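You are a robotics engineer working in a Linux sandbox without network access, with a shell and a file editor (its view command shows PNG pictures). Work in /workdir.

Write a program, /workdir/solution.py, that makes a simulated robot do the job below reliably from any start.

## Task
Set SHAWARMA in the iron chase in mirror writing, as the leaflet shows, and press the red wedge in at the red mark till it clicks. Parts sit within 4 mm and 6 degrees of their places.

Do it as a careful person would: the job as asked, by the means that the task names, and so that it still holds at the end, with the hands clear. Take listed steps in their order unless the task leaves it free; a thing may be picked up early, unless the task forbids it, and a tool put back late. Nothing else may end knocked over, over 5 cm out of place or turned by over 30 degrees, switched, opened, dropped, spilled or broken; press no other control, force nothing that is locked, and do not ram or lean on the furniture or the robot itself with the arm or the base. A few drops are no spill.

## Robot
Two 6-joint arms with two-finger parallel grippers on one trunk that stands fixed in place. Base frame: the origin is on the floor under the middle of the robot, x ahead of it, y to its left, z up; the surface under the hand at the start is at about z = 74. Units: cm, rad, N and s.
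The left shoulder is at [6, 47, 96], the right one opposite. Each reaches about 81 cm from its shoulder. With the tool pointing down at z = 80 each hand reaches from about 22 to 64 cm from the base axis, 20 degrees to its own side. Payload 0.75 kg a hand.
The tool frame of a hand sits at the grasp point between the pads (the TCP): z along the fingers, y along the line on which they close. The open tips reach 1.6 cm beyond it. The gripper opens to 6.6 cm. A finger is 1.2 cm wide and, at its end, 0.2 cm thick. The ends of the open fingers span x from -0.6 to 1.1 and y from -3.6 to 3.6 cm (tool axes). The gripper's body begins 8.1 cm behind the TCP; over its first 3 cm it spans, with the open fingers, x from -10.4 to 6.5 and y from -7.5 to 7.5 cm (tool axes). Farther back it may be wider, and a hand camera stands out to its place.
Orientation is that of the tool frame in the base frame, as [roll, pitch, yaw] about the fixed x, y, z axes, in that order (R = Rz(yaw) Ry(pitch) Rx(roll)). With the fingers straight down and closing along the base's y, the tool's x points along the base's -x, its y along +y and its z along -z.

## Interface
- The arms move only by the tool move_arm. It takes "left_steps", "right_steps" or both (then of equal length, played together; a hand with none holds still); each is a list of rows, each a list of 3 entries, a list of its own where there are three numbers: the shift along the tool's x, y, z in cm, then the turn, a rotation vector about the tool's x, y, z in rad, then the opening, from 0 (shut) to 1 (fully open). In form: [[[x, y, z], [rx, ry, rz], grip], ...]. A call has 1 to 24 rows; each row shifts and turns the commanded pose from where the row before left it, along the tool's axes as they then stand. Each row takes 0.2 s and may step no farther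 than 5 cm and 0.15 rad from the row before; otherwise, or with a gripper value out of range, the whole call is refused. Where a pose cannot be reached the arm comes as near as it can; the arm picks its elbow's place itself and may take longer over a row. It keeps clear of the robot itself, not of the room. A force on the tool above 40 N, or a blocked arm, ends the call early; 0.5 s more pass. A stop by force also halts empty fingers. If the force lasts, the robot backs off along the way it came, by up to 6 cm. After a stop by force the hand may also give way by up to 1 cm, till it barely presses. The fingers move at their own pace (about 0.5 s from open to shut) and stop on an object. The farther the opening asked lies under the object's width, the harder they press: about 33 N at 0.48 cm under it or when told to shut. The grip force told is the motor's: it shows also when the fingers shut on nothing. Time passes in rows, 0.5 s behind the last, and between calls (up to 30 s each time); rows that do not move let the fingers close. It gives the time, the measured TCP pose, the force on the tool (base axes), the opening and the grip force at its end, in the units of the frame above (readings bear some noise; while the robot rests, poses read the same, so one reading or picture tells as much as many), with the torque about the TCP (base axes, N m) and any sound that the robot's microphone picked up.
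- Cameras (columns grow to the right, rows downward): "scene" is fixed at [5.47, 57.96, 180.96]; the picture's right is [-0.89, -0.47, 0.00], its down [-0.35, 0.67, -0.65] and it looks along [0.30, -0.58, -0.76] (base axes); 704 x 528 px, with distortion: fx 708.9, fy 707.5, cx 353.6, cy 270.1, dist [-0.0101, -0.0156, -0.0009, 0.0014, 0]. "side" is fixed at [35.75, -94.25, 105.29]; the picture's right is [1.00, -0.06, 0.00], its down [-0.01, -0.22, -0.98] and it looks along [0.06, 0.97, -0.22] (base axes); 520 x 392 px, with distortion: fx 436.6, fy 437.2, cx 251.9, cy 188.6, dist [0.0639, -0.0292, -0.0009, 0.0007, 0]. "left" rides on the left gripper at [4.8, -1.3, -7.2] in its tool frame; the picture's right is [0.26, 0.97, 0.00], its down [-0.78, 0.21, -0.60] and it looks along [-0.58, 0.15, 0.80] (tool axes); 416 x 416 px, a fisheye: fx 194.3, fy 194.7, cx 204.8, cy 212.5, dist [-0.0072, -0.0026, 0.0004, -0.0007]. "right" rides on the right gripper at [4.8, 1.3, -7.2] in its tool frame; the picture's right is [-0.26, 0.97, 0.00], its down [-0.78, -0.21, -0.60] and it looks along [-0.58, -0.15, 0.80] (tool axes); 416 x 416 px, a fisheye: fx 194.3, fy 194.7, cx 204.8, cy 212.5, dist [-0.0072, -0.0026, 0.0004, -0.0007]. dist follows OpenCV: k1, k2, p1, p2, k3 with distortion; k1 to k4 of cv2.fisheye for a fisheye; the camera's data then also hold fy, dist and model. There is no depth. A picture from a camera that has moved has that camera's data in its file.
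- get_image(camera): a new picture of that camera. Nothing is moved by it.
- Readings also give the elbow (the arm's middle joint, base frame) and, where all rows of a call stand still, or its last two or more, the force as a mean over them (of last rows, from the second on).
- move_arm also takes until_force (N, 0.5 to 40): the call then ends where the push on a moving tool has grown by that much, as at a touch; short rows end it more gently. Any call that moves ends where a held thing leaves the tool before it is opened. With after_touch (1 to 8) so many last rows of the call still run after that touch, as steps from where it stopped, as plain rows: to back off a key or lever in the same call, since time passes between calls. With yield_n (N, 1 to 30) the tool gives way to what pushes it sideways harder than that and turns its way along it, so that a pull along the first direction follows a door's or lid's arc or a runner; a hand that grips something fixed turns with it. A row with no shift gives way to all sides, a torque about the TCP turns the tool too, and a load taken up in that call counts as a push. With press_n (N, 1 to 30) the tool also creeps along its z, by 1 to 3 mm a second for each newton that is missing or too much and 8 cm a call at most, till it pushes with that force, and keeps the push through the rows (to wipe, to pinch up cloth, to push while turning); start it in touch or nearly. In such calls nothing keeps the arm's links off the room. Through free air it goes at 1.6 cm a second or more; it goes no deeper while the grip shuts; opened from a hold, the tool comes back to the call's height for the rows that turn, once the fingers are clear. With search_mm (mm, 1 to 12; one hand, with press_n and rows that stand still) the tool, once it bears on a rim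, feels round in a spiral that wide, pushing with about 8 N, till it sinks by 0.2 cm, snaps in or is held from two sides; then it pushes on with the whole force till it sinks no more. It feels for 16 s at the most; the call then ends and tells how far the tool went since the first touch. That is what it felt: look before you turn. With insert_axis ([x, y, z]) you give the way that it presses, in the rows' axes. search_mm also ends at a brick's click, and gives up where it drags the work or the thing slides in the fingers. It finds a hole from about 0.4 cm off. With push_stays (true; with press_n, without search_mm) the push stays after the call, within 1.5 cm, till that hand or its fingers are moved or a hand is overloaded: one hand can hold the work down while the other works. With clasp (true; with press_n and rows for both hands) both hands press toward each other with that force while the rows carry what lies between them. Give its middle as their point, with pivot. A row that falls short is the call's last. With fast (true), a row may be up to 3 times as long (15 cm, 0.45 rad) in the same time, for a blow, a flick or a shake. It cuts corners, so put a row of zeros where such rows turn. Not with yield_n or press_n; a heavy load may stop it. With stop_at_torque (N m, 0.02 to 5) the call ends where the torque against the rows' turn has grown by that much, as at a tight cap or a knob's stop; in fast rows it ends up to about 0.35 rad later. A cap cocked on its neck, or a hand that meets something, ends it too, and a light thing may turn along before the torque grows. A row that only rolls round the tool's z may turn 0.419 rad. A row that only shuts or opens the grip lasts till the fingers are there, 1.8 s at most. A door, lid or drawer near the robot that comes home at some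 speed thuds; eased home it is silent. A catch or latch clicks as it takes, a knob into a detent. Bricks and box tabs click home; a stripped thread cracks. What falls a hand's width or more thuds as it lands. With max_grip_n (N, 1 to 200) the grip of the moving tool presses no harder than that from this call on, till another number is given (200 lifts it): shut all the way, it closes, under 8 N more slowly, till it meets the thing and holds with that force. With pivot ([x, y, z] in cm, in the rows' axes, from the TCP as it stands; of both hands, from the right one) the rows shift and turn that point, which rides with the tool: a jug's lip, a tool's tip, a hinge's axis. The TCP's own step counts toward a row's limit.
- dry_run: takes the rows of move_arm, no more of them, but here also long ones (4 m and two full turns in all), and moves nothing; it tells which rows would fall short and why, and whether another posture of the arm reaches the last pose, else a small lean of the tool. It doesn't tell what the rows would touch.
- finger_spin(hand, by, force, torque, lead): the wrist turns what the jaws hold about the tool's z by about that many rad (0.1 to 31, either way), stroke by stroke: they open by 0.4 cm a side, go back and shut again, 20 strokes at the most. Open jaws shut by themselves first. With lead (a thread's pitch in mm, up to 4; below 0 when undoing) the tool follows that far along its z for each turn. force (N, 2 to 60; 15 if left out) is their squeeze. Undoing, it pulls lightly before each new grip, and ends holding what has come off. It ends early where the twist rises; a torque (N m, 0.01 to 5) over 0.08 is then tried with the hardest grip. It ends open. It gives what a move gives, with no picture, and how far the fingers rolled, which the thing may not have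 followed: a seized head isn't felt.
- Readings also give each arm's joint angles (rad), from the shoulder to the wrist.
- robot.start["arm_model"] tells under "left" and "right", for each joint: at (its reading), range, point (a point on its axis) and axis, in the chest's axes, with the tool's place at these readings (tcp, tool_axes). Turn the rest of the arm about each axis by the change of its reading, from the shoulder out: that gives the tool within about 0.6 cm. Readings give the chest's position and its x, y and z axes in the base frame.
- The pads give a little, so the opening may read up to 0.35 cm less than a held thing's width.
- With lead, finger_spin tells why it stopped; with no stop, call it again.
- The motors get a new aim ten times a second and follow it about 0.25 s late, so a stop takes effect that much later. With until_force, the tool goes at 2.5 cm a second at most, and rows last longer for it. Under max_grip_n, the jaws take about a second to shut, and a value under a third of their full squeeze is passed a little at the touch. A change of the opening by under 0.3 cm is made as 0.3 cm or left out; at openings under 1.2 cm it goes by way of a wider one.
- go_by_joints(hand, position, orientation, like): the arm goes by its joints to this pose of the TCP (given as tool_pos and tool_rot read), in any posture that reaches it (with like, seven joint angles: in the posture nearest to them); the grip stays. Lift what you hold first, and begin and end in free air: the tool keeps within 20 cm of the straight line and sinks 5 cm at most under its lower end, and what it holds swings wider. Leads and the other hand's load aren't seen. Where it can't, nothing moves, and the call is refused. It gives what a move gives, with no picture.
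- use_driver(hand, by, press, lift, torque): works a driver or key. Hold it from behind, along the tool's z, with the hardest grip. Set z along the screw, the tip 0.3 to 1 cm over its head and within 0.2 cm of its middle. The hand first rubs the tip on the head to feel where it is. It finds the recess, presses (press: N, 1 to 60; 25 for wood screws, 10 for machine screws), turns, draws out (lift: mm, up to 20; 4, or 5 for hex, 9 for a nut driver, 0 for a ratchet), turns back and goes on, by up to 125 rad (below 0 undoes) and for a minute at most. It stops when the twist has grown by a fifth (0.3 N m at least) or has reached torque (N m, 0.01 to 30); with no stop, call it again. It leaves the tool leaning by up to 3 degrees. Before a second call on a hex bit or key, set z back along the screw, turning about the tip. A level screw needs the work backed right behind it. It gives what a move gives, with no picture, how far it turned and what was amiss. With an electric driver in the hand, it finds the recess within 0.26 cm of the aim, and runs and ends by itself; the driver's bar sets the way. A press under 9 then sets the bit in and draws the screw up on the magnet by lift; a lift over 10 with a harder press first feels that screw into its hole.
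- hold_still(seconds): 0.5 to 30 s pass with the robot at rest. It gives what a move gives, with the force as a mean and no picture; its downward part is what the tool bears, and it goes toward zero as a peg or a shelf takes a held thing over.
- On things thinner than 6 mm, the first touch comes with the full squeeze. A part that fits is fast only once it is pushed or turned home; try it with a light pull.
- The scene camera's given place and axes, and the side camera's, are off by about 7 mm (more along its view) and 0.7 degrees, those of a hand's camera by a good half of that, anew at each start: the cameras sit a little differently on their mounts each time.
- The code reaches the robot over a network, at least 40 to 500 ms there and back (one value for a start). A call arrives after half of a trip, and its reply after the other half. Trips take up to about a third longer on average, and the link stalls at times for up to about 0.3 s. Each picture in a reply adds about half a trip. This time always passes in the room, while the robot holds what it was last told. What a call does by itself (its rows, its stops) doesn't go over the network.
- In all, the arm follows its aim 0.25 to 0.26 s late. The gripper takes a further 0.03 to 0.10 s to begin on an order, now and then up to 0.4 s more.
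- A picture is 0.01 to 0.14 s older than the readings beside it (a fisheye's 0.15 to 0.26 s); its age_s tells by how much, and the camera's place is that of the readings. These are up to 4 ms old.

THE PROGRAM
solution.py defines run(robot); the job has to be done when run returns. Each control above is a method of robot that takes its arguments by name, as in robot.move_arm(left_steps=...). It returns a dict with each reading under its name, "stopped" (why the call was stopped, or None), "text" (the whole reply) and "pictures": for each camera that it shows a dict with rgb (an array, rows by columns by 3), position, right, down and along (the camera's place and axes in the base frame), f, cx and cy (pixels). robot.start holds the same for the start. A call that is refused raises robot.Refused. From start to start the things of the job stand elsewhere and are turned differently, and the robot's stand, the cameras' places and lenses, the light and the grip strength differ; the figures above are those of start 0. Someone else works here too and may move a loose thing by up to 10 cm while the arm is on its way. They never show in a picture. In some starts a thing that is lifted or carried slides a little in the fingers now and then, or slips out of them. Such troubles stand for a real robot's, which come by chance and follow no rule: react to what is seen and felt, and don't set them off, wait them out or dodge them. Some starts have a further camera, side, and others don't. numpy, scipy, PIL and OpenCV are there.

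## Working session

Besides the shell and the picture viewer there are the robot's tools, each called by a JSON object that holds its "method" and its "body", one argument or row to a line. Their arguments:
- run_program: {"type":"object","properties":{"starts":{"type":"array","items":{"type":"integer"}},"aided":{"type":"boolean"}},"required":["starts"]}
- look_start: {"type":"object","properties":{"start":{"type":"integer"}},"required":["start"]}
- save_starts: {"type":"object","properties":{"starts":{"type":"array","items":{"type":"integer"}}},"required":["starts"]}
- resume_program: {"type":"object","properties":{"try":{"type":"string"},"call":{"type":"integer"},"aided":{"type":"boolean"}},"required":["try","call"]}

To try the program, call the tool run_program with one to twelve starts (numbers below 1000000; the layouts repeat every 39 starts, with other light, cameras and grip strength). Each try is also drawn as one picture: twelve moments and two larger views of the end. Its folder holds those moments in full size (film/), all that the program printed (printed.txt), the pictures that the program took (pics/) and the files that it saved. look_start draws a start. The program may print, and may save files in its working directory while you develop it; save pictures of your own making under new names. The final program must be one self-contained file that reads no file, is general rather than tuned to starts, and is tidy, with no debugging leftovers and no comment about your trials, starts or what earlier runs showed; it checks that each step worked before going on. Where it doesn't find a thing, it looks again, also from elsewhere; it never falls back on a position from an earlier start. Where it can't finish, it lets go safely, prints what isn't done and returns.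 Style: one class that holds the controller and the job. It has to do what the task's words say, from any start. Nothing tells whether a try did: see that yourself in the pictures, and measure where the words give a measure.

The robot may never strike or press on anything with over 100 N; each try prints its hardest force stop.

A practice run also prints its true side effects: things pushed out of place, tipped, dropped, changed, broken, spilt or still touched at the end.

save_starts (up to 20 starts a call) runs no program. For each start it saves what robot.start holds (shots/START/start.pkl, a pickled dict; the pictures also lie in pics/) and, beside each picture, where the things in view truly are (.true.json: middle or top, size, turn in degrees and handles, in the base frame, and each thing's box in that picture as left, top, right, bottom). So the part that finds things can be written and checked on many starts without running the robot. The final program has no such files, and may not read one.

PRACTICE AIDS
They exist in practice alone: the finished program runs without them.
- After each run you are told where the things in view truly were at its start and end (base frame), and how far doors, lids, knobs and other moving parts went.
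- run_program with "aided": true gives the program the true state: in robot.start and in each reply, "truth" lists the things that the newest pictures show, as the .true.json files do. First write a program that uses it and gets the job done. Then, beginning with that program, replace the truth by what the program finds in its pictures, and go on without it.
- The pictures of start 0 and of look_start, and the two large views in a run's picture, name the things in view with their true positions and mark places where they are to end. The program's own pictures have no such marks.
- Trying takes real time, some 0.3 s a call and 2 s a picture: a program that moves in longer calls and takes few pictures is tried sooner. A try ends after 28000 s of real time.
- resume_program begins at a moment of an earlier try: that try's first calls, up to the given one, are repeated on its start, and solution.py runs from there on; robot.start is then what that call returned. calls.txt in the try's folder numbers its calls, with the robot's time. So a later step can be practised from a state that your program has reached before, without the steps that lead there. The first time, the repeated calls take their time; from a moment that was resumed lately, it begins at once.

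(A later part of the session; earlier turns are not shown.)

```bash
cd /workdir && cat build.sh && wc -l src/* && cat src/1_geo.py src/2_see.py
```

```text
#!/bin/bash
cd /workdir; cat src/1_geo.py src/2_see.py src/3_arm.py src/4_job.py > final.py
if [ "$1" = final ]; then cp final.py solution.py; else cat final.py src/9_dev.py $1 > solution.py; fi
python -c "import ast;ast.parse(open('/workdir/solution.py').read())"; wc -l final.py
python t/lint.py
  129 src/1_geo.py
  466 src/2_see.py
  188 src/3_arm.py
  576 src/4_job.py
   69 src/9_dev.py
 1428 total
"""Sets SHAWARMA in the iron chase and locks it with the red wedge.

Places are in the kit's frame (cm, rad): its origin lies on the board under the middle of the chase,
y runs along the channel toward the red mark, and z is up. Each hand picture is fitted to the edges of
board and chase, which also teaches each arm how its true pose differs from its readings.
"""
from functools import lru_cache
from itertools import product
from types import SimpleNamespace as Record

import cv2
import numpy as np
from scipy.optimize import least_squares
from scipy.spatial import ConvexHull
from scipy.spatial.transform import Rotation

WORD = "SHAWARMA"
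WEDGE, BLANKS = "wedge", {"narrow block": 2.15, "middling block": 2.6, "wide block": 3.2}
WIDTH = {"S": 2.0, "H": 2.4, "A": 2.6, "W": 3.4, "R": 2.2, "M": 3.0, "E": 1.8, "N": 2.8, WEDGE: 1.6, **BLANKS}
LENGTH, BODY, RELIEF = 3.6, 2.15, 0.15
KNOB, WEDGE_TOP = (1.15, 2.64), 3.8
BOARD = np.array([[-20.0, -31.0, -1.2], [14.0, 31.0, 0.0]])
CHASE = np.array([[-3.73, -13.09, 0.0], [3.73, 13.09, 2.23]])
CHANNEL = np.array([[-1.88, -11.37, 1.2], [1.88, 11.37, 2.3]])
MARK = np.array([[-1.43, 11.70, 2.22], [1.43, 12.78, 2.24]])
TABLE, FLOOR, RIM = BOARD[0, 2], CHANNEL[0, 2], CHANNEL[1, 2]
TABLE_HEIGHT = 74.0

UPPER_ARM, FOREARM, HAND = np.array([5.955, 0.0, 30.0]), 30.0, 19.974
JOINT_RANGE = np.array([[-3.05, -1.81, 0.04, -3.05, -1.83, -3.05], [3.05, 1.22, 3.10, 3.05, 2.19, 3.05]])
FINGER = ([[0.82, 0, 1.6], [0.82, 0.2, 1.6], [-0.15, 0, 1.6], [-0.15, 0.2, 1.6],
           [-2.7, 0.7, -5.4], [-2.7, 2.6, -5.4], [2, 2.6, -4], [2, 0.55, -4]],
          [[x, y, z] for x, z in ((2, -4), (2.75, -4.4), (2.95, -5), (2.4, -6.2), (-2.7, -5.4)) for y in (0.6, 2.9)])
X, Y, Z = np.eye(3)


# Poses and kinematics

def turn(axis, angle):
    """Rotations about coordinate axis 0, 1 or 2."""
    i, j = (axis + 1) % 3, (axis + 2) % 3
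    R = np.zeros(np.shape(angle) + (3, 3))
    R[..., axis, axis] = 1
    R[..., i, i] = R[..., j, j] = np.cos(angle)
    R[..., j, i], R[..., i, j] = np.sin(angle), -np.sin(angle)
    return R


def pose(R=np.eye(3), p=(0, 0, 0)):
    T = np.zeros(np.broadcast_shapes(R.shape[:-2], np.shape(p)[:-1]) + (4, 4))
    T[..., :3, :3], T[..., :3, 3], T[..., 3, 3] = R, p, 1
    return T


def shift(p):
    return pose(p=p)


def inverse(T):
    R = np.swapaxes(T[..., :3, :3], -1, -2)
    return pose(R, -(R @ T[..., :3, 3:])[..., 0])


def carry(T, points):
    """Points (n by 3) under one pose or a stack of poses."""
    return np.asarray(points) @ np.swapaxes(T[..., :3, :3], -1, -2) + T[..., None, :3, 3]


def from_twist(twist):
    return pose(Rotation.from_rotvec(twist[3:]).as_matrix(), twist[:3])


def twist_between(A, B):
    """Shift and rotation vector, in the axes of A, that lead to B."""
    D = inverse(A) @ B
    return np.r_[D[:3, 3], Rotation.from_matrix(D[:3, :3]).as_rotvec()]


def norm(v):
    return np.linalg.norm(v, axis=-1)


def unit(v):
    return v / (norm(v)[..., None] + 1e-12)


def corners(box):
    return np.array(list(product(*np.transpose(box))), float)


def square(count, step):
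    """A level grid of points, count steps to each side of the origin."""
    x, y = np.meshgrid(*[np.arange(-count, count + 1) * step] * 2)
    return np.dstack([x, y, 0 * x])


def heading(v):
    return np.arctan2(v[..., 1], v[..., 0])


def links(q):
    """The tool's pose from the shoulder, and each joint's axis and a point on it."""
    waist = turn(2, q[0])
    upper = waist @ turn(1, q[1])
    fore = upper @ turn(1, q[2] - np.pi / 2) @ turn(0, q[3])
    R = fore @ turn(1, q[4]) @ turn(0, q[5]) @ turn(1, np.pi / 2)
    elbow = upper @ UPPER_ARM
    wrist = elbow + FOREARM * fore[:, 0]
    axes = np.array([Z, waist[:, 1], waist[:, 1], fore[:, 0], fore[:, 1], R[:, 2]])
    return pose(R, wrist + HAND * R[:, 2]), axes, np.array([0 * Z, 0 * Z, elbow, wrist, wrist, wrist])


def levers(q):
    """How the tool point moves with each joint (6 by 3)."""
    tool, axes, points = links(q)
    return np.cross(axes, tool[:3, 3] - points)


def solve_joints(T):
    """Joint angles for tool poses given from the shoulder; the arm is straight where it falls short."""
    wrist = T[..., :3, 3] - HAND * T[..., :3, 2]
    reach, upper = norm(wrist), norm(UPPER_ARM)
    rise = np.arcsin(wrist[..., 2] / reach)
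    at_shoulder = np.arccos(np.clip((upper ** 2 + reach ** 2 - FOREARM ** 2) / (2 * upper * reach), -1, 1))
    dip = np.arccos(np.clip((FOREARM ** 2 + reach ** 2 - upper ** 2) / (2 * FOREARM * reach), -1, 1)) - rise
    shoulder = np.arctan2(UPPER_ARM[2], UPPER_ARM[0]) - rise - at_shoulder
    M = turn(1, -dip) @ turn(2, -heading(wrist)) @ T[..., :3, :3] @ turn(1, -np.pi / 2)
    return np.stack([heading(wrist), shoulder, dip - shoulder + np.pi / 2, np.arctan2(M[..., 1, 0], -M[..., 2, 0]),
                     np.arccos(np.clip(M[..., 0, 0], -1, 1)), np.arctan2(M[..., 0, 1], M[..., 0, 2])], -1)


# Shapes. An edge sample holds its point, its direction, the normals of the faces that meet there and
# its tint: weights on the log colours by which the inside exceeds the outside.

DARK, PALE, WARM = (-0.6, -0.9, -0.3), (0.6, 1.2, 0.3), (2.5, -2.5, 0.0)
GREY, RED = (-2.0, 0.0, 2.0), (1.8, -1.8, 0.0)
HALF_S = [(-0.38, 0.98), (-0.25, 1.1), (0, 1.17), (0.3, 1.05), (0.47, 0.8), (0.5, 0.5), (0.38, 0.2), (0.15, 0.04)]
STROKES = {
    "S": [HALF_S + [(-x, -y) for x, y in HALF_S[::-1]]],
    "H": [[(-0.78, -1.4), (-0.78, 1.4)], [(0.78, -1.4), (0.78, 1.4)], [(-0.78, 0), (0.78, 0)]],
    "A": [[(-0.87, -1.4), (0, 1.4), (0.87, -1.4)], [(-0.6, -0.6), (0.6, -0.6)]],
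    "W": [[(-1.28, 1.4), (-0.6, -1.35), (0, 0.93), (0.6, -1.35), (1.28, 1.4)]],
    "R": [[(0.65, -1.4), (0.65, 1.4)], [(-0.03, -0.1), (-0.6, -1.4)],
          [(0.65, 1.18), (0, 1.18), (-0.33, 1.08), (-0.54, 0.84), (-0.6, 0.56), (-0.54, 0.28), (-0.33, 0.04),
           (0, -0.06), (0.65, -0.06)]],
    "M": [[(-1.05, -1.4), (-1.05, 1.4), (0, -0.68), (1.05, 1.4), (1.05, -1.4)]],
    "E": [[(0.42, -1.4), (0.42, 1.4)], [(0.4, 1.18), (-0.43, 1.18)], [(0.4, 0), (-0.3, 0)],
          [(0.4, -1.18), (-0.43, -1.18)]],
    "N": [[(-0.95, 1.4), (-0.95, -1.4), (0.95, 1.4), (0.95, -1.4)]],
}
FACE_SCALE = 50
SURE, LEGIBLE, LENIENCE = 0.8, 0.42, 0.2


def solid(vertices, step, tint):
    """A convex solid: its vertices, its planes and samples of its edges."""
    vertices = np.array(vertices, float)
    planes = np.unique(ConvexHull(vertices).equations.round(5) + 0.0, axis=0)
    touching = abs(vertices @ planes[:, :3].T + planes[:, 3]) < 1e-3
    edges = []
    for i, j in zip(*np.triu_indices(len(planes), 1)):
        ends = vertices[touching[:, i] & touching[:, j]]
        if len(ends) == 2:
            first, second = planes[i, :3], planes[j, :3]
            points = np.linspace(*ends, 2 * max(1, int(norm(ends[1] - ends[0]) / step)) + 1)[1::2]
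            edges += [[point, unit(np.cross(first, second)), first, second, tint] for point in points]
    return Record(vertices=vertices, planes=[planes], edges=np.array(edges), one_colour=False)


def union(*solids, one_colour=False):
    return Record(vertices=np.vstack([s.vertices for s in solids]), planes=sum((s.planes for s in solids), []),
                  edges=np.vstack([s.edges for s in solids]), one_colour=one_colour)


def chase_shape(T=pose()):
    return union(solid(carry(T, corners(CHASE)), 0.45, GREY), solid(carry(T, corners(MARK)), 0.5, RED))


def kit_shape(chase):
    return union(solid(corners(BOARD), 1.0, WARM), chase_shape(chase))


@lru_cache
def type_face(letter):
    """A picture of a block's face that is 1 on the mirrored letter."""
    face = np.zeros((4 * FACE_SCALE + 1,) * 2, np.uint8)
    for stroke in STROKES[letter]:
        cv2.polylines(face, [np.int32(np.round((np.array(stroke) + 2) * FACE_SCALE))], False, 1, int(0.44 * FACE_SCALE))
    face[abs(np.arange(len(face)) / FACE_SCALE - 2) > 1.4] = 0
    return face


def face_pattern(letter, points, blur):
    """The ink at points of a block's face, and which of the points lie on the face."""
    ink = sample(cv2.GaussianBlur(np.float32(type_face(letter)), None, blur * FACE_SCALE), (points + 2) * FACE_SCALE)
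    return ink, (abs(points) < half_size(letter)[:2] - 0.05).all(-1)


def half_size(kind):
    """Half the size of a part's body. A part's frame lies in the middle of it, y along its length."""
    return np.array([WIDTH[kind], LENGTH, BODY]) / 2


@lru_cache
def part_shape(kind):
    half = half_size(kind)
    if kind == WEDGE:
        body = [[side * x, y, z] for side in (-1, 1) for y in (-half[1], half[1])
                for x, z in ((0.35, -half[2]), (half[0], 0.1), (half[0], half[2]))]
        knob = [[-KNOB[0] / 2, -KNOB[1] / 2, half[2] - 0.3], [KNOB[0] / 2, KNOB[1] / 2, WEDGE_TOP - half[2]]]
        return union(solid(body, 0.25, RED), solid(corners(knob), 0.25, RED), one_colour=True)
    shape = solid(corners([-half, half]), 0.3, WARM)
    rim = [[point, np.cross(face, a + b), face, -face, PALE] for point, _, a, b, _ in shape.edges for face in (a, b)]
    if kind in STROKES:
        slope = np.gradient(cv2.GaussianBlur(np.float32(type_face(kind)), None, 3))
        for contour in cv2.findContours(type_face(kind), cv2.RETR_LIST, cv2.CHAIN_APPROX_NONE)[0]:
            for u, v in contour[::9, 0]:
                out = -unit(np.array([slope[1][v, u], slope[0][v, u], 0]))
                foot = np.array([u / FACE_SCALE - 2, v / FACE_SCALE - 2, half[2]])
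                rim += [[foot + RELIEF * Z, np.cross(Z, out), Z, out, DARK], [foot, np.cross(Z, out), out, -Z, DARK]]
    shape.edges = np.vstack([shape.edges, rim])
    return shape


def finger_shape(opening):
    """The four long edges of the fingers that the hand's camera sees against the room."""
    edges = []
    for side in (-1, 1):
        for ends in ([[1.422, 1.432, -1.246], [0.894, 0.360, 1.315]], [[-0.368, 0.065, 0.957], [-2.398, 0.628, -4.607]]):
            a, b = (np.array(ends) + Y * opening / 2) * [1, side, 1]
            edges += [[point, side * unit(b - a), -Z, Z, DARK] for point in np.linspace(a, b, 18)]
    return Record(planes=[], edges=np.array(edges))


def outline(shape, eye):
    """Points, directions and tints of the edges that show from the eye."""
    point, along, first, second, tint = shape.edges.transpose(1, 0, 2)
    ray = eye - point
    front = (ray * first).sum(1) > 0
    shown = front != ((ray * second).sum(1) > 0)
    for planes in shape.planes:
        rate = ray @ planes[:, :3].T + 1e-9
        crossing = -(point @ planes[:, :3].T + planes[:, 3] + 0.02) / rate
        entry = np.where(rate < 0, crossing, -1 if shape.one_colour else 0).max(1)
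        shown &= entry >= np.where(rate > 0, crossing, 1).min(1)
    return point[shown], np.where(front[:, None], along, -along)[shown], tint[shown]


# Pictures

def make_view(picture):
    axes = Rotation.from_matrix(np.c_[picture["right"], picture["down"], picture["along"]]).as_matrix()
    view = Record(image=np.float32(picture["rgb"]), pose=pose(axes, picture["position"]), dist=picture["dist"],
                  focal=np.array([picture["f"], picture["fy"]]), centre=np.array([picture["cx"], picture["cy"]]))
    rows, columns = np.indices(view.image.shape[:2])
    inside = np.hypot(columns - view.centre[0], rows - view.centre[1]) < 0.485 * len(rows)
    view.clear = np.float32(inside & (rows < 0.875 * len(rows)))
    return view


def project(view, points):
    local = (points - view.pose[:3, 3]) @ view.pose[:3, :3]
    radius = np.hypot(local[..., 0], local[..., 1]) + 1e-9
    angle = np.arctan2(radius, local[..., 2])
    bent = angle * np.polyval([*view.dist[3::-1], 1], np.minimum(angle, 1.4) ** 2)
    return local[..., :2] * (bent / radius)[..., None] * view.focal + view.centre


def sample(image, pixels):
    grid = np.float32(pixels).reshape(len(pixels), -1, 2)
    return cv2.remap(image, grid, None, cv2.INTER_LINEAR).reshape(np.shape(pixels)[:-1] + image.shape[2:])


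def shows(view, points):
    return sample(view.clear, project(view, points)) > 0.99


def cover(view, vertices):
    """Marks what a convex solid hides in a view."""
    shares = np.linspace(0, 1, 5)[:, None, None, None]
    points = (shares * vertices[:, None] + (1 - shares) * vertices).reshape(-1, 3)
    hull = cv2.convexHull(np.int32(project(view, points).round()))
    cv2.fillConvexPoly(view.clear, hull, 0)
    cv2.polylines(view.clear, [hull], True, 0, 6)


def from_above(view, height, middle, radius, scale):
    """A level plane as the view shows it: colours, where they are valid, and the points."""
    points = square(int(radius * scale), 1 / scale) + [middle[0], middle[1], height]
    pixels = project(view, points)
    return sample(view.image, pixels), sample(view.clear, pixels) > 0.99, points


def hues(colours):
    """Log ratios of red to green and of green to blue."""
    logs = np.log(colours + 4)
    return logs[..., 0] - logs[..., 1], logs[..., 1] - logs[..., 2]


def find_edges(view, points, along, tint, reach, lenience=0.0):
    """For each edge point the best edge across it: pixel, normal and weight. Lenience lets other tints count."""
    pixels = project(view, points)
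    tangent = unit(project(view, points + 0.01 * along) - pixels)
    normal = tangent[:, ::-1] * [-1, 1]
    steps = np.arange(-reach - 4, reach + 5)
    lines = pixels[:, None] + normal[:, None] * steps[:, None]
    profile = sum(sample(view.image, lines + k * tangent[:, None]) for k in (-1, 0, 1)) / 3
    inner, outer = (profile[:, 1:-7] + profile[:, 2:-6]) / 2, (profile[:, 6:-2] + profile[:, 7:-1]) / 2
    slope = norm(profile[:, 4:-2] - profile[:, 2:-4])
    before, here, after = slope[:, :-2], slope[:, 1:-1], slope[:, 2:]
    fitting = np.clip(2 * (np.log((inner + 6) / (outer + 6)) * tint[:, None]).sum(2) - 0.7, lenience, 1)
    score = fitting * here / (20 + (inner + outer).mean(2) / 2) * (here >= before) * (here > after)
    score *= np.exp(-0.5 * (steps[4:-4] / reach) ** 2) * sample(view.clear, lines[:, 4:-4])
    best = np.arange(len(points)), score.argmax(1)
    fine = 0.5 * (before - after)[best] / ((before - 2 * here + after)[best] - 1e-6)
    offset = steps[4:-4][best[1]] + np.clip(fine, -0.5, 0.5)
    return pixels + normal * offset[:, None], normal, np.clip(score[best] / 0.15, 0, 1) * (score[best] > 0.03)


def align(views, shape, guess, spread, reaches, lenience=0.0):
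    """Fits a shape's pose to the edges in the views. Spread is the guess's covariance, in its own axes."""
    prior = np.linalg.inv(spread)
    fit = Record(pose=guess, weight=prior, found=0, support=0.0)
    for reach in reaches:
        tolerance, matches = 0.3 + 0.3 * reach, []
        for view in views:
            points, along, tint = outline(shape, (inverse(fit.pose) @ view.pose)[:3, 3])
            seen = shows(view, carry(fit.pose, points)) if len(points) else []
            if np.any(seen):
                points, along, tint = points[seen], along[seen] @ fit.pose[:3, :3].T, tint[seen]
                edges = find_edges(view, carry(fit.pose, points), along, tint, reach, lenience * (reach <= 4))
                matches.append((view, points, *edges))
        for _ in range(3):
            fit.weight, pull, hits = prior, prior @ twist_between(fit.pose, guess), [False]
            for view, points, pixels, normal, weight in matches:
                nudged = carry(fit.pose, points + 1e-3 * np.array([0 * X, X, Y, Z])[:, None])
                miss = ((pixels - project(view, nudged)) * normal).sum(2)
                slope = (miss[0] - miss[1:]).T / 1e-3
                J = np.c_[slope, np.cross(points, slope)]
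                trust = weight / (tolerance + miss[0] ** 2 / tolerance) ** 2
                fit.weight, pull = fit.weight + J.T @ (J * trust[:, None]), pull + J.T @ (trust * miss[0])
                hits += list((weight > 0.2) & (abs(miss[0]) < 1.2))
            fit.pose = fit.pose @ from_twist(np.linalg.solve(fit.weight, pull))
            fit.found, fit.support = sum(hits), np.mean(hits)
    return fit


def spread_of(*sigmas):
    return np.diag(np.square(sigmas))


def match_plan(evidence, points, plan, yaws):
    """The level pose at which a plan of weighted rectangles agrees best with the evidence, and how well."""
    step = points[0, 1, 0] - points[0, 0, 0]
    size = int(max(norm(np.abs(box).max(0)) for box, _ in plan) / step) + 1
    padded = np.pad(np.float32(evidence), size)
    results = []
    for yaw in yaws:
        template = np.zeros((2 * size + 1,) * 2, np.float32)
        for box, weight in plan:
            outline_ = corners(box)[[0, 1, 3, 2]] @ turn(2, yaw)[:2, :2].T / step + size
            cv2.fillConvexPoly(template, np.int32(outline_.round()), weight)
        _, score, _, (u, v) = cv2.minMaxLoc(cv2.matchTemplate(padded, template, cv2.TM_CCORR))
        results.append((pose(turn(2, yaw), points[v, u]), score / abs(template).sum()))
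    return max(results, key=lambda result: result[1])


def locate_kit(view):
    """The kit's rough pose in the frame of the view's pose, from the brown board round the grey chase."""
    colours, valid, points = from_above(view, TABLE_HEIGHT - TABLE, view.pose[:2, 3], 60, 2)
    brown = np.clip((hues(colours)[0] - 0.12) / 0.08, -1, 1) * valid
    plan = [(BOARD[:, :2] + [[-3], [3]], -1), (BOARD[:, :2], 0.5), (CHASE[:, :2], -2)]
    return match_plan(brown, points, plan, np.arange(-0.7, 0.71, 0.05))[0]


def locate_chase(view):
    """The rough pose of the grey chase on the brown board."""
    colours, valid, points = from_above(view, RIM, (0, 0), 32, 3)
    grey = np.clip((0.12 - hues(colours)[0]) / 0.08, -1, 1) * valid * within(BOARD, points, -2)
    plan = [(CHASE[:, :2] + [[-2], [2]], -0.6), (CHASE[:, :2], 1), (CHANNEL[:, :2], 0)]
    return shift(-RIM * Z) @ match_plan(grey, points, plan, np.arange(-0.7, 0.71, 0.04))[0]


def locate_leaflet(view):
    """The pose of the middle of the leaflet's lower edge, where green table turns into white paper."""
    colours, valid, points = from_above(view, TABLE, (25, 0), 45, 3)
    u, v = hues(colours)
    paper = np.clip((u - 0.35 * v + 0.12) / 0.06, -1, 1) * (u < 0.12) * valid * (points[..., 0] > BOARD[1, 0])
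    plan = [(np.array([[-2, -23], [3, 23]]), -1), (np.array([[0, -21], [3, 21]]), 0.7)]
    return match_plan(paper, points, plan, np.arange(-0.3, 0.31, 0.025))


# Parts

def within(box, points, margin=0.0):
    """Whether points lie over a box."""
    return ((points[..., :2] > box[0, :2] - margin) & (points[..., :2] < box[1, :2] + margin)).all(-1)


def ground(point):
    """The height of what a part over this point would stand on."""
    return next((top for box, top in ((CHANNEL, FLOOR), (CHASE, RIM), (BOARD, 0.0)) if within(box, point)), TABLE)


def settled(kind, T):
    """The nearest pose in which the part lies flat on what is under it."""
    axis = abs(T[2, :3]).argmax()
    up = T[:3, axis] * np.sign(T[2, axis])
    R = Rotation.from_rotvec(unit(np.cross(up, Z)) * np.arccos(min(up[2], 1))).as_matrix() @ T[:3, :3]
    return pose(R, [*T[:2, 3], ground(T[:3, 3]) - (part_shape(kind).vertices @ R[2]).min()])


def woodiness(colours):
    """High on bare wood and low on ink, in glare and in shadow."""
    return np.log(colours + 6) @ np.float32([1, 0, -0.5])


def likeness(views, letter, T):
    """How much a block's face is like its letter, up to 1, in the views that show it; else None."""
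    points = square(15, 0.12).reshape(-1, 3) + Z * (BODY + RELIEF) / 2
    ink, on_face = face_pattern(letter, points[:, :2], 0.07)
    scores = []
    for view in views:
        seen, facing = on_face & shows(view, carry(T, points)), unit((inverse(T) @ view.pose)[:3, 3] - Z * BODY / 2)[2]
        if seen.sum() > 0.7 * on_face.sum() and facing > LEGIBLE:
            both = np.c_[woodiness(sample(view.image, project(view, carry(T, points[seen])))), -ink[seen]]
            shading = points[seen] @ np.linalg.lstsq(points[seen], both, rcond=None)[0]
            scores.append((np.dot(*unit((both - shading).T)), facing))
    return np.average([s for s, _ in scores], weights=[w for _, w in scores]) if scores else None


def track(views, kind, guess, spread=spread_of(0.5, 0.5, 0.5, 0.15, 0.15, 0.15)):
    """The part as it fits the views best near the guess, flat if that fits as well. A score over SURE confirms it."""
    scale = views[-1].focal[0] / norm(guess[:3, 3] - views[-1].pose[:3, 3])
    play = scale * np.sqrt(spread[:3, :3].max())
    fit = free = align(views, part_shape(kind), guess, spread, [int(share * play) + 2 for share in (0.7, 0.35, 0.15, 0)], LENIENCE)
    level = settled(kind, free.pose)
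    off, upward = twist_between(free.pose, level), abs(level[2, :3]) > 0.7
    if norm(off[:3]) < 0.8 and norm(off[3:]) < 0.27:
        spread = spread_of(*np.where(upward, 0.06, 0.5), *np.where(upward, 0.15, 0.005))
        flat = align(views, part_shape(kind), level, spread, (int(0.3 * scale) + 2, 3, 2, 2), LENIENCE)
        if flat.found > 0.85 * free.found and abs(flat.pose[2, 3] - level[2, 3]) < 0.35:
            fit = flat
    reading = likeness(views, kind, fit.pose) if kind in STROKES else None
    score = 1.12 * fit.support if reading is None else reading
    return Record(kind=kind, pose=fit.pose, score=score, support=fit.support, read=reading is not None, scale=scale,
                  flat=fit is not free, likely=score > SURE or score > 0.6 and fit.support > 0.53, examined=False)


def merit(part):
    return part.score + 0.5 * min(part.support, 0.75) + 0.04 * part.flat - (part.kind in BLANKS)


def best_of(parts):
    return max((p for p in parts if p.score > SURE and p.read == (p.kind in STROKES)), key=merit, default=None)


def ink_spots(colours, valid, points):
    """The middles of dark strokes on bright wood."""
    green = cv2.GaussianBlur(colours[..., 1], None, 0.7)
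    disc = cv2.getStructuringElement(cv2.MORPH_ELLIPSE, (13, 13))
    around = cv2.morphologyEx(green, cv2.MORPH_CLOSE, disc)
    u, v = hues(colours)
    wood = cv2.blur(np.float32((v > 0.15) & (u > -0.04) | (green > 235)), (13, 13))
    ink = np.clip((0.72 - green / (around + 1)) * 5, 0, 1) * valid * (wood > 0.12) * (u < 0.4)
    density = cv2.GaussianBlur(np.float32(ink), None, 8)
    spots = []
    for row, column in np.argwhere((density == cv2.dilate(density, np.ones((21, 21)))) & (density > 0.13)):
        window = np.s_[max(row - 28, 0):row + 29, max(column - 28, 0):column + 29]
        spot = points[row, column]
        for _ in range(2):
            weight = ink[window] * (norm(points[window] - spot) < 2.1)
            spot = np.tensordot(weight, points[window]) / weight.sum()
        spots.append(spot)
    return spots


@lru_cache
def letter_bank():
    """Every letter at every turn as a small pattern, with the mask of its face."""
    spins = np.arange(36) * np.pi / 18
    points = square(12, 0.2).reshape(-1, 3) @ turn(2, spins)
    ink, masks = map(np.vstack, zip(*(face_pattern(letter, points[..., :2], 0.13) for letter in STROKES)))
    patterns = unit(masks * ((ink * masks).sum(1, keepdims=True) / masks.sum(1, keepdims=True) - ink))
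    return list(product(STROKES, spins)), np.float32(patterns.T), np.float32(masks.T)


def read_letter(views, spot):
    """The block, flat, leaning or on its side, whose letter the last view shows toward the spot; or None."""
    view, (names, patterns, masks) = views[-1], letter_bank()
    eye, guesses = view.pose[:3, 3], []
    light = cv2.GaussianBlur(woodiness(view.image), None, 0.1 * view.focal[0] / norm(spot - eye))
    for tilt, ways, rise in ((0, 1, BODY), (0.5, 6, 2.6), (1.05, 8, 2.0), (np.pi / 2, 16, 1.2)):
        middle = spot + (eye - spot) * (ground(spot) + rise - spot[2]) / (eye - spot)[2]
        for R in turn(2, np.arange(ways) * 2 * np.pi / ways) @ turn(1, tilt):
            if R[:, 2] @ unit(eye - spot) > 0.3:
                patch = sample(light, project(view, square(17, 0.2) @ R.T + middle))
                windows = np.lib.stride_tricks.sliding_window_view(patch - patch.mean(), (25, 25)).reshape(121, -1)
                variation = windows ** 2 @ masks - (windows @ masks) ** 2 / masks.sum(0)
                scores = windows @ patterns / np.sqrt(variation + 1e-3 * masks.sum(0))
                for first in range(0, len(names), 36):
                    at, i = np.unravel_index(scores[:, first:first + 36].argmax(), (121, 36))
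                    letter, spin = names[first + i]
                    on_plane = pose(turn(2, spin), square(5, 0.2).reshape(-1, 3)[at] - Z * (BODY + RELIEF) / 2)
                    guesses.append((scores[at, first + i] - 0.03 * tilt, letter, pose(R, middle) @ on_plane))
    guesses.sort(key=lambda guess: -guess[0])
    return best_of(track(views, letter, T) for score, letter, T in guesses[:6] if score > max(0.62, guesses[0][0] - 0.12))


def patches(mask, points):
    """The outlines of those patches in a mask, seen from above at 10 px a cm, that have a part's size."""
    mask = cv2.morphologyEx(np.uint8(mask), cv2.MORPH_OPEN, np.ones((7, 7)))
    contours = cv2.findContours(mask, cv2.RETR_EXTERNAL, cv2.CHAIN_APPROX_SIMPLE)[0]
    return [points[c[:, 0, 1], c[:, 0, 0]] for c in contours
            if 300 < cv2.contourArea(c) < 2500 and cv2.minEnclosingCircle(c)[1] < 42]


def red_patches(colours, valid, points):
    u, v = hues(colours)
    return patches((u - 0.6 * v > 0.22) & valid & ~within(MARK, points, 0.3), points)


def pale_patches(colours, valid, points, eye):
    """Bare wood: warm on the green table, or brighter than the board around it."""
    u, v = hues(colours)
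    green = cv2.GaussianBlur(colours[..., 1], None, 1)
    bright = green > 1.22 * cv2.morphologyEx(green, cv2.MORPH_OPEN, np.ones((49, 49)))
    on_board = within(BOARD, eye + (points - eye) * eye[2] / (eye[2] - points[..., 2:]), 0.5)
    return patches(valid & (u > -0.03) & (u < 0.4) & ((v > 0.15) | (green > 235)) & (bright | ~on_board), points)


def fit_patch(views, kinds, patch):
    """The part of one of these kinds whose silhouette the last view shows as the patch; or None."""
    eye, guesses = views[-1].pose[:3, 3], []
    ways = turn(2, np.arange(24) * np.pi / 12)
    tips = [turn(1, a) @ turn(0, b) for a in np.arange(6) * np.pi / 8 for b in (0, 0.4, np.pi / 2)]
    turns = (ways[:, None] @ np.array(tips)).reshape(-1, 3, 3)
    extent = (patch @ ways[:, :, 0].T).max(0)
    for kind in kinds:
        vertices = part_shape(kind).vertices @ turns.transpose(0, 2, 1)
        middle = patch.mean(0) * [1, 1, 0] + (ground(patch.mean(0)) - vertices[..., 2].min(1))[:, None] * Z
        for _ in range(3):
            rays = vertices + middle[:, None] - eye
            miss = extent - ((eye + rays * (patch[0, 2] - eye[2]) / rays[..., 2:]) @ ways[:, :, 0].T).max(1)
            middle = middle + miss @ ways[:, :, 0] / 12
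        errors = norm(miss) - 0.15 * (abs(turns[:, 2]).max(1) > 0.999)
        guesses += [(errors[i], kind, pose(turns[i], middle[i])) for i in np.argsort(errors)[:16 // len(kinds)]]
    return best_of(track(views, kind, T) for error, kind, T in guesses if error < 1.6)


def ways_to_be(block, kind):
    """The poses in which a block of this kind would fill the same room as this block."""
    turns = Rotation.create_group("O").as_matrix()
    return block.pose @ pose(turns[abs(abs(turns) @ half_size(kind) - half_size(block.kind)).max(1) < 0.21])


def read_block(views, block):
    """A blank block as the letter that one of its faces shows, however dimly, or else as it is."""
    return best_of(track(views, letter, T) for letter in STROKES for T in ways_to_be(block, letter)
                   if (likeness(views, letter, T) or 0) > 0.25) or block


def find_parts(views, blanks, near=None):
    """The parts that the last view shows, fitted to all the views. Blanks are blocks whose letter is hidden."""
    eye = views[-1].pose[:3, 3]
    middle, radius = eye, min(1.4 * (eye[2] - BODY), 32)
    if near is not None:
        middle, radius = eye + (near - eye) * (BODY - eye[2]) / (near - eye)[2], 7
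    colours, valid, points = from_above(views[-1], BODY, middle, radius, 10)
    valid &= within(BOARD, points, 14)
    parts = [read_letter(views, spot) for spot in ink_spots(colours, valid, points)]
    parts += [fit_patch(views, [WEDGE], patch) for patch in red_patches(colours, valid, points)]
    parts = sorted(filter(None, parts), key=merit, reverse=True)
    for patch in pale_patches(colours, valid, points, eye) if blanks else []:
        if all(norm(patch.mean(0) - part.pose[:3, 3]) > 3 for part in parts):
            parts += [read_block(views, block) for block in [fit_patch(views, BLANKS, patch)] if block]
    return [part for i, part in enumerate(parts) if all(apart(part, other) > 1.6 for other in parts[:i])]


def identify(views, part):
    """What these views show where the part was; or None. A block that stays blank has its letter on a side not seen."""
    again = track(views, part.kind, part.pose)
    finds = [read_block(views, again) if part.kind in BLANKS else again]
    for i in range(len(views)):
        finds += find_parts(views[i:] + views[:i], True, part.pose[:3, 3])
    found = best_of(other for other in finds if apart(part, other) < 2.5)
    if found and found.kind in BLANKS:
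        eyes = unit(np.array([view.pose[:3, 3] for view in views]) - found.pose[:3, 3])
        unseen = [T for T in ways_to_be(found, found.kind) if (eyes @ T[:3, 2]).max() < LEGIBLE + 0.1]
        found.pose = max(unseen, key=lambda T: T[2, 2], default=found.pose)
    return found


def apart(part, other):
    return norm(part.pose[:3, 3] - other.pose[:3, 3])
```

```bash
cd /workdir && cat src/3_arm.py && cat src/9_dev.py
```

```text
# Arms. An arm's record holds its readings, its last command and what is known of its errors: where its
# shoulder is (base), joint offsets, sag for each cm of lever, and the tool's own offset.

LAG_MIDDLE = np.array([[0, 1.75, 5.5, 0, -0.3, 0], [0, 0.456, 0, 0.4, 0.4, 0]]) / 1000
LAG_FRICTION = np.array([[2.5, 8.35, 6.5, 4, 3.5, 3.2], [0, 0.225, 0, 0, 0, 0]]) / 1000
ARM_SPREAD = spread_of(2.5, 2.5, 0.6, 0.02, 0.02, 0.06, *[0.035] * 6, *[3e-4] * 6, *[0.15] * 3, *[0.01] * 3)
ARM_DRIFT = spread_of(*[0] * 18, *[0.02] * 3, *[0.0012] * 3)
COMPLIANCE = 0.01 / np.array([100, 157, 200, 40, 40, 20])
DEAD_BAND = np.array([0.6, 1.5, 1.5, 2, 2, 4]) / 1000
REACH = 59.0
DOWN = turn(1, np.pi)
TIP = np.array([0.33, 0, 1.6])
FULL_OPENING, PLAY = 6.6, 1.1


def new_arm(name, side):
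    shoulder = shift([6.0, 47.0 * side, 96.0])
    return Record(name=name, side=side, shoulder=shoulder, base=shoulder, offset=np.zeros(6), sag=np.zeros(6),
                  tool=pose(), spread=ARM_SPREAD, mount=None, q=None, seen_at=np.zeros(6), opening=None, force=None,
                  aim=None, grip=1.0, parked=False, trim=np.zeros((2, 6)), held=None, hold=None)


def bent(arm, q):
    return q + arm.offset + arm.sag * levers(q)[:, 2]


def tool_pose(arm, q=None):
    """Where the tool truly is at these joint readings, or now."""
    return arm.base @ links(bent(arm, arm.q if q is None else q))[0] @ arm.tool


def joints_for(arm, T):
    """The joint readings at which the tool truly has this pose."""
    true = solve_joints(inverse(arm.base) @ T @ inverse(arm.tool))
    return true - arm.offset - arm.sag * levers(true - arm.offset)[:, 2]


def command(arm, q, way):
    """The pose to command so that the joints, moving this way or at rest, come to q despite weight and friction."""
    lever = -levers(q)[:, 2]
    friction = LAG_FRICTION[0] + LAG_FRICTION[1] * abs(lever)
    trim = (arm.trim[0] * (1 + way) + arm.trim[1] * (1 - way)) / 2
    return arm.shoulder @ links(q - LAG_MIDDLE[0] - LAG_MIDDLE[1] * lever + way * friction - trim)[0]


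def adjoint(T):
    R = T[:3, :3]
    return np.block([[R, np.cross(np.eye(3), T[:3, 3]) @ R], [0 * R, R]])


def register(arm, view, kit):
    """Fits the view to the kit's edges and corrects the arm's errors by it. Tells how many edge points agree."""
    _, axes, points = links(bent(arm, arm.q))
    joints = adjoint(arm.base) @ np.c_[np.cross(points, axes), axes].T
    tool = tool_pose(arm)
    effect = np.c_[np.eye(6), joints, joints * levers(arm.q)[:, 2], adjoint(tool)]
    arm.spread, arm.seen_at = arm.spread + ARM_DRIFT * min(1, 0.2 + norm(arm.q - arm.seen_at)), arm.q
    spread = effect @ arm.spread @ effect.T
    view.pose = tool @ arm.mount
    fit = align([view], kit, pose(), spread, (6, 3, 2))
    if fit.support < 0.85:
        wider = align([view], kit, pose(), spread, (24, 16, 10, 6, 3, 2))
        fit = wider if wider.found > fit.found + 8 else fit
    if fit.support < 0.45:
        return 0
    gain = arm.spread @ effect.T @ np.linalg.inv(spread)
    change = gain @ twist_between(fit.pose, pose())
    arm.spread = arm.spread - gain @ (spread - np.linalg.inv(fit.weight)) @ gain.T
    arm.base, arm.tool = from_twist(change[:6]) @ arm.base, arm.tool @ from_twist(change[18:])
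    arm.offset, arm.sag = arm.offset + change[6:12], arm.sag + change[12:18]
    arm.base = from_twist(twist_between(inverse(tool) @ fit.pose, inverse(tool_pose(arm)))) @ arm.base
    view.pose = tool_pose(arm) @ arm.mount
    return fit.found


def stretch(arm, tools):
    """The way from the shoulder to the wrist."""
    return tools[..., :3, 3] - HAND * tools[..., :3, 2] - arm.base[:3, 3]


def raised(arm, T, height):
    """The pose lifted to at least this height, and drawn in as far as the arm's length asks."""
    T = shift(Z * max(0, height - T[2, 3])) @ T
    way = stretch(arm, T)
    return shift(-unit(way * [1, 1, 0]) * max(0, norm(way) - REACH)) @ T


def line(start, end, step):
    """Joint angles that take the tool along a straight line, easing in and out."""
    a, b = links(start)[0][:3, 3], links(end)[0][:3, 3]
    count = int(1.5 * max(norm(b - a) / step, norm(end - start) / 0.13)) + 2
    shares = (1 - np.cos(np.pi * np.arange(1, count + 1) / count)) / 2
    path = [start + share * (end - start) for share in shares]
    exact = solve_joints(np.array([pose(links(q)[0][:3, :3], a + share * (b - a)) for q, share in zip(path, shares)]))
    return list(np.clip(path + (exact - path + np.pi) % (2 * np.pi) - np.pi, *JOINT_RANGE))


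def rows_to(start, aims, grip):
    """Rows of move_arm that lead through these commanded poses."""
    rows = []
    for aim in aims:
        step = twist_between(start, aim)
        count = int(max(norm(step[:3]) / 4.9, norm(step[3:]) / 0.148)) + 1
        rows += [[Rotation.from_rotvec(-step[3:] * i / count).apply(step[:3] / count).tolist(),
                  (step[3:] / count).tolist(), grip] for i in range(count)]
        start = aim
    return rows


# Room to move

MAP_SCALE, MAP_CORNER, MAP_SIZE = 5, np.array([-60.0, -90.0]), (900, 600)
LEAFLET_SLOPE, LEAFLET_HALF, LEAFLET_HEIGHT = 1.98, 21.5, 27.0
MANNERS = [Record(back=back, roll=roll, cost=cost)
           for back, roll, cost in ((0.15, 0, 0), (0.5, 0, 4), (0.75, 0, 12), (0.3, 0.3, 16), (0.3, -0.3, 16))]
PLATFORM = np.array([[-30.0, -62.0, 0.0], [18.0, 62.0, 84.0]])


def hand_points(opening):
    """Points on the fingers and points on the rest of the hand, in the tool's frame."""
    lower, upper = np.array(FINGER[0][:4]), np.array(FINGER[0])[[7, 6, 4, 5]]
    finger = np.vstack([lower + share * (upper - lower) for share in (0, 0.15, 0.35, 0.65, 1)]) + Y * opening / 2
    body = [[-10.4, 2.6, -9.4], [-7, 2.6, -8.1], [-3, 7.5, -8.1], [3, 7.5, -8.1], [6.5, 3.2, -7.2], [6.5, 0, -7.2],
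            [-10.4, 0, -9.4], [3, 2.9 + opening / 2, -5], [-10.4, 2.6, -14], [5, 5, -20], [-5, 5, -20]]
    return [np.vstack([points, points * np.array([1, -1, 1])]) for points in (finger, body)]


def height_map(parts, chase, leaflet, robot_frame):
    """The height of all that is in the way, as it is and widened by a margin."""
    def paint(vertices):
        mask = np.zeros(MAP_SIZE, np.uint8)
        cv2.fillConvexPoly(mask, cv2.convexHull(np.int32(((vertices[:, :2] - MAP_CORNER) * MAP_SCALE).round())), 1)
        heights[mask > 0] = np.maximum(heights[mask > 0], vertices[:, 2].max())

    cells = np.dstack(np.indices(MAP_SIZE)[::-1]) / MAP_SCALE + MAP_CORNER
    depth, across = np.moveaxis((cells - leaflet[:2, 3]) @ leaflet[:2, :2], -1, 0)
    heights = np.float32(TABLE + np.clip(depth * LEAFLET_SLOPE, 0, LEAFLET_HEIGHT) * (abs(across) < LEAFLET_HALF))
    for vertices in (corners(BOARD), carry(chase, corners(CHASE)), carry(robot_frame, corners(PLATFORM))):
        paint(vertices)
    for part in parts:
        paint(carry(part.pose, part_shape(part.kind).vertices) + RELIEF * Z)
    return [cv2.dilate(heights, cv2.getStructuringElement(cv2.MORPH_ELLIPSE, (size, size))) for size in (3, 7, 15)]


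def headroom(heights, tools, points):
    """How high the lowest of the tool's points is over what lies under it."""
    points = carry(tools, points)
    cells = np.clip(((points[..., :2] - MAP_CORNER) * MAP_SCALE).round().astype(int), 0, np.array(MAP_SIZE[::-1]) - 1)
    return (points[..., 2] - heights[cells[..., 1], cells[..., 0]]).min(-1)


def effort(arm, tools, opening, room):
    """How awkward each of these tool poses is; infinite where it is out of reach or touches something."""
    cost = np.full(tools.shape[:-2], np.inf)
    near = (tools[..., 2, 2] < -0.6) & (norm(stretch(arm, tools)) < REACH)
    tools = tools[near]
    q = solve_joints(inverse(arm.base) @ tools @ inverse(arm.tool)) - arm.offset
    slack = np.minimum(q - JOINT_RANGE[0], JOINT_RANGE[1] - q).min(-1)
    fingers, body = hand_points(opening)
    free = (headroom(room[0], tools, fingers) > 0.1) & (headroom(room[1], tools, body) > 0.6)
    tight = 2 * (headroom(room[1], tools, fingers) < 0.1) + 2 * (headroom(room[2], tools, body) < 1.5)
    strain = (np.maximum(norm(stretch(arm, tools)) - 54, 0) / 2.5) ** 2 + (np.arccos(-tools[:, 2, 2].clip(-1)) / 0.55) ** 2
    cost[near] = np.where(free & (slack > 0.1) & (q[:, 4] > 0.35), strain + tight + (slack < 0.25), np.inf)
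    return cost


@lru_cache
def grasps(kind, back, roll=0.0):
    """Tool poses in a part's frame by closing axis (x, y), angle round it and side; the tips end back from its middle."""
    turns = np.array([[[turn(2, onto) @ turn(1, angle) @ turn(2, side) @ turn(0, roll) for side in (0, np.pi)]
                       for angle in np.arange(72) * np.pi / 36] for onto in (np.pi / 2, 0)])
    return pose(turns, Z * (0.15 if kind == WEDGE else 0)) @ shift(-TIP - back * Z)


def grasp_efforts(arms, kind, poses, room, manner=MANNERS[0]):
    """The effort of each grasp on a part, by arm, pose of the part, closing axis, angle and side."""
    tools = np.array(poses)[:, None, None, None] @ grasps(kind, manner.back, manner.roll)
    return np.array([np.stack([effort(arm, tools[:, axis], 2 * half_size(kind)[axis] + PLAY, room) + 0.5 * (axis == 0)
                               for axis in (0, 1)], 1) for arm in arms]) + manner.cost


def leaning(yaws):
    """Turns of a tool that points down or leans any way."""
    leans = [turn(2, way) @ turn(1, tilt) @ turn(2, -way)
             for tilt in np.arange(1, 9) * 0.1 for way in np.arange(16) * np.pi / 8]
    return np.array([lean @ turn(2, yaw) @ DOWN for lean in [np.eye(3)] + leans for yaw in yaws])


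# ---- development hooks ----
import pickle, time, traceback, os, sys
np.set_printoptions(precision=2, suppress=True, linewidth=220)
LOG = open(os.environ.get('DEVLOG', 'log.txt'), 'w'); TAPE = []; MOVES = []; NP = [0]
def log(*a): print(f'[{len(TAPE)}|{NP[0]-1}]', *a, file=LOG, flush=True)
def desc(p): return f"{p.kind}@{p.pose[:3,3]} yaw{np.degrees(heading(p.pose[:3,0])):.0f} t{np.degrees(np.arccos(min(1,p.pose[2,2]))):.0f} s{p.score:.2f}/{getattr(p, 'support', 0):.2f}{'' if p.flat else ' NF'}{' X' if p.examined else ''}"
class Tape:
    def __init__(s, robot): s.r = robot; s.start = {k: v for k, v in robot.start.items() if k != 'pictures'}; s.Refused = robot.Refused
    def __getattr__(s, n):
        def f(**k):
            try: r = getattr(s.r, n)(**k)
            except s.Refused as e:
                TAPE.append((n, str(e))); log('REFUSED', n, e); raise
            TAPE.append((n, r)); NP[0] += n == 'get_image'
            extra = [l for l in r['text'].split('\n') if not l.startswith(('time', 'left_', 'right_', 'chest', 'left joints', 'right joints', 'stops so far'))]
            if extra and n != 'get_image': log('TEXT', extra)
            return r
        return f
def wrap(name, after=None, before=None):
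    f = getattr(Typesetter, name)
    def g(s, *a, **k):
        c = before(s, *a, **k) if before else None
        try: r = f(s, *a, **k)
        except InterruptedError as e:
            if name in ('pick', 'insert', 'check_hold'): log(' FAIL', name, e, desc(LAST[0]), [(a_.opening, a_.force) for a_ in s.arms if not a_.parked])
            raise
        if after: after(s, r, c, *a, **k)
        return r
    setattr(Typesetter, name, g)
_register, _track = register, track
def register(arm, view, kit):
    T = tool_pose(arm); n = _register(arm, view, kit); d = tool_pose(arm)[:3, 3] - T[:3, 3]
    if n == 0 or norm(d) > .12: log('  reg', arm.name, n, d)
    return n
LAST = [None]
def track(*a, **k):
    r = _track(*a, **k)
    if sys._getframe(1).f_code.co_name == 'spot' or sys._getframe(2).f_code.co_name == 'check_hold': LAST[0] = r
    return r
wrap('survey', lambda s, r, c: log('SURVEY leaflet', s.leaflet[:2, 3], round(heading(s.leaflet[:3, 0]), 2), 'kit', [inverse(robot_frame(a))[:3, 3] for a in s.arms], *['\n     ' + desc(p) for p in s.parts]))
wrap('follow', lambda s, r, c, arm, path, free=True: MOVES.append(dict(h=arm.name, q0=c[0], trim=c[1], path=np.array(path), q=arm.q, free=free, held=bool(arm.held), j=s.reply[arm.name + '_joint angles'], f=arm.force)), lambda s, arm, *a, **k: (arm.q, arm.trim.copy()))
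wrap('plan', lambda s, r, c, part, f: log('PLAN', ORDER[len(s.row)], desc(part), r.arm.name, 'span', r.span, 'back %.2f' % (r.hold[2, 3] - 1.6), 'roll %.1f' % twist_between(r.grasp, inverse(r.hold))[3], 'tilt %.0f' % np.degrees(np.arccos(min(1, -(part.pose @ r.grasp)[2, 2]))), 'reach %.1f' % norm(stretch(r.arm, part.pose @ r.grasp)), 'rest' if r.rest is not None else '', '' if r.rest is None else r.rest[:3, 3], '%.1fs' % (time.process_time() - c)), lambda *a: time.process_time())
wrap('pick', lambda s, r, c, part, st: log(' pick', r, desc(LAST[0]), 'moved', part.pose[:3, 3] - c, 'miss', tool_pose(st.arm)[:3, 3] - (part.pose @ st.grasp)[:3, 3], st.arm.opening), lambda s, part, st: part.pose[:3, 3].copy())
wrap('check_hold', lambda s, r, c, arm, v: log('  hold', r, twist_between(c, arm.hold), '%.2f' % LAST[0].score, 'at', (inverse(s.chase) @ tool_pose(arm) @ arm.hold)[:3, 3], arm.force), lambda s, arm, v: arm.hold)
wrap('sweep', lambda s, r, c, arm, T, *a: log('  sweep', c, '->', tool_pose(arm)[:3, 3] - T[:3, 3], 'z', (tool_pose(arm) @ arm.hold)[2, 3].round(2), arm.force, 'reach %.1f' % norm(stretch(arm, T))), lambda s, arm, T, *a: tool_pose(arm)[:3, 3] - T[:3, 3])
wrap('let_go', lambda s, r, c, arm: log('  letgo at', c[0], c[1], '->', desc(r), 'seat', s.seats(len(s.row))[0, :3, 3], 'chase', s.chase[:2, 3]), lambda s, arm: ((tool_pose(arm) @ arm.hold)[:3, 3], arm.force))
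wrap('insert')
def _s(s, r, c, arm, aims):
    f = sys._getframe(2)
    if f.f_code.co_name == 'press' and 'force' in f.f_locals: log('press', f.f_locals['force'], tool_pose(arm)[:3, 3] - f.f_locals['tool'][:3, 3], s.reply.get(arm.name + '_mean force'), f.f_locals['tool'][:3, 2], s.clicked)
wrap('send', _s)
wrap('check_row', lambda s, r, c: log('CHECKROW', len(s.row)))
wrap('find_chase', lambda s, r, c, a: log('FINDCHASE', s.chase[:2, 3]))
wrap('examine', lambda s, r, c, part: log('EXAMINE', desc(part), '->', [desc(p) for p in s.parts if apart(p, part) < 3]))
def _n(s, r, c, *a, **k):
    gone = [desc(p) for p in c if all(apart(p, o) > 1 or p.kind != o.kind for o in s.parts)]; new = [desc(p) for p in s.parts if all(apart(p, o) > 1 or p.kind != o.kind for o in c)]
    if NP[0] > 10 or gone: log(' notice gone', gone, 'new', new)
wrap('notice', _n, lambda s, *a, **k: list(s.parts))
def run(robot):
    t = Tape(robot); t0 = time.time()
    try: Typesetter(t).run()
    except Exception: log(traceback.format_exc()); print(traceback.format_exc()[-300:])
    log('END cpu %.0f real %.0f' % (time.process_time(), time.time() - t0))
    for n, r in TAPE:
        if n == 'get_image':
            for p in r['pictures'].values(): p['rgb'] = None
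    pickle.dump((t.start, TAPE, MOVES), open('tape.pkl', 'wb'))
```

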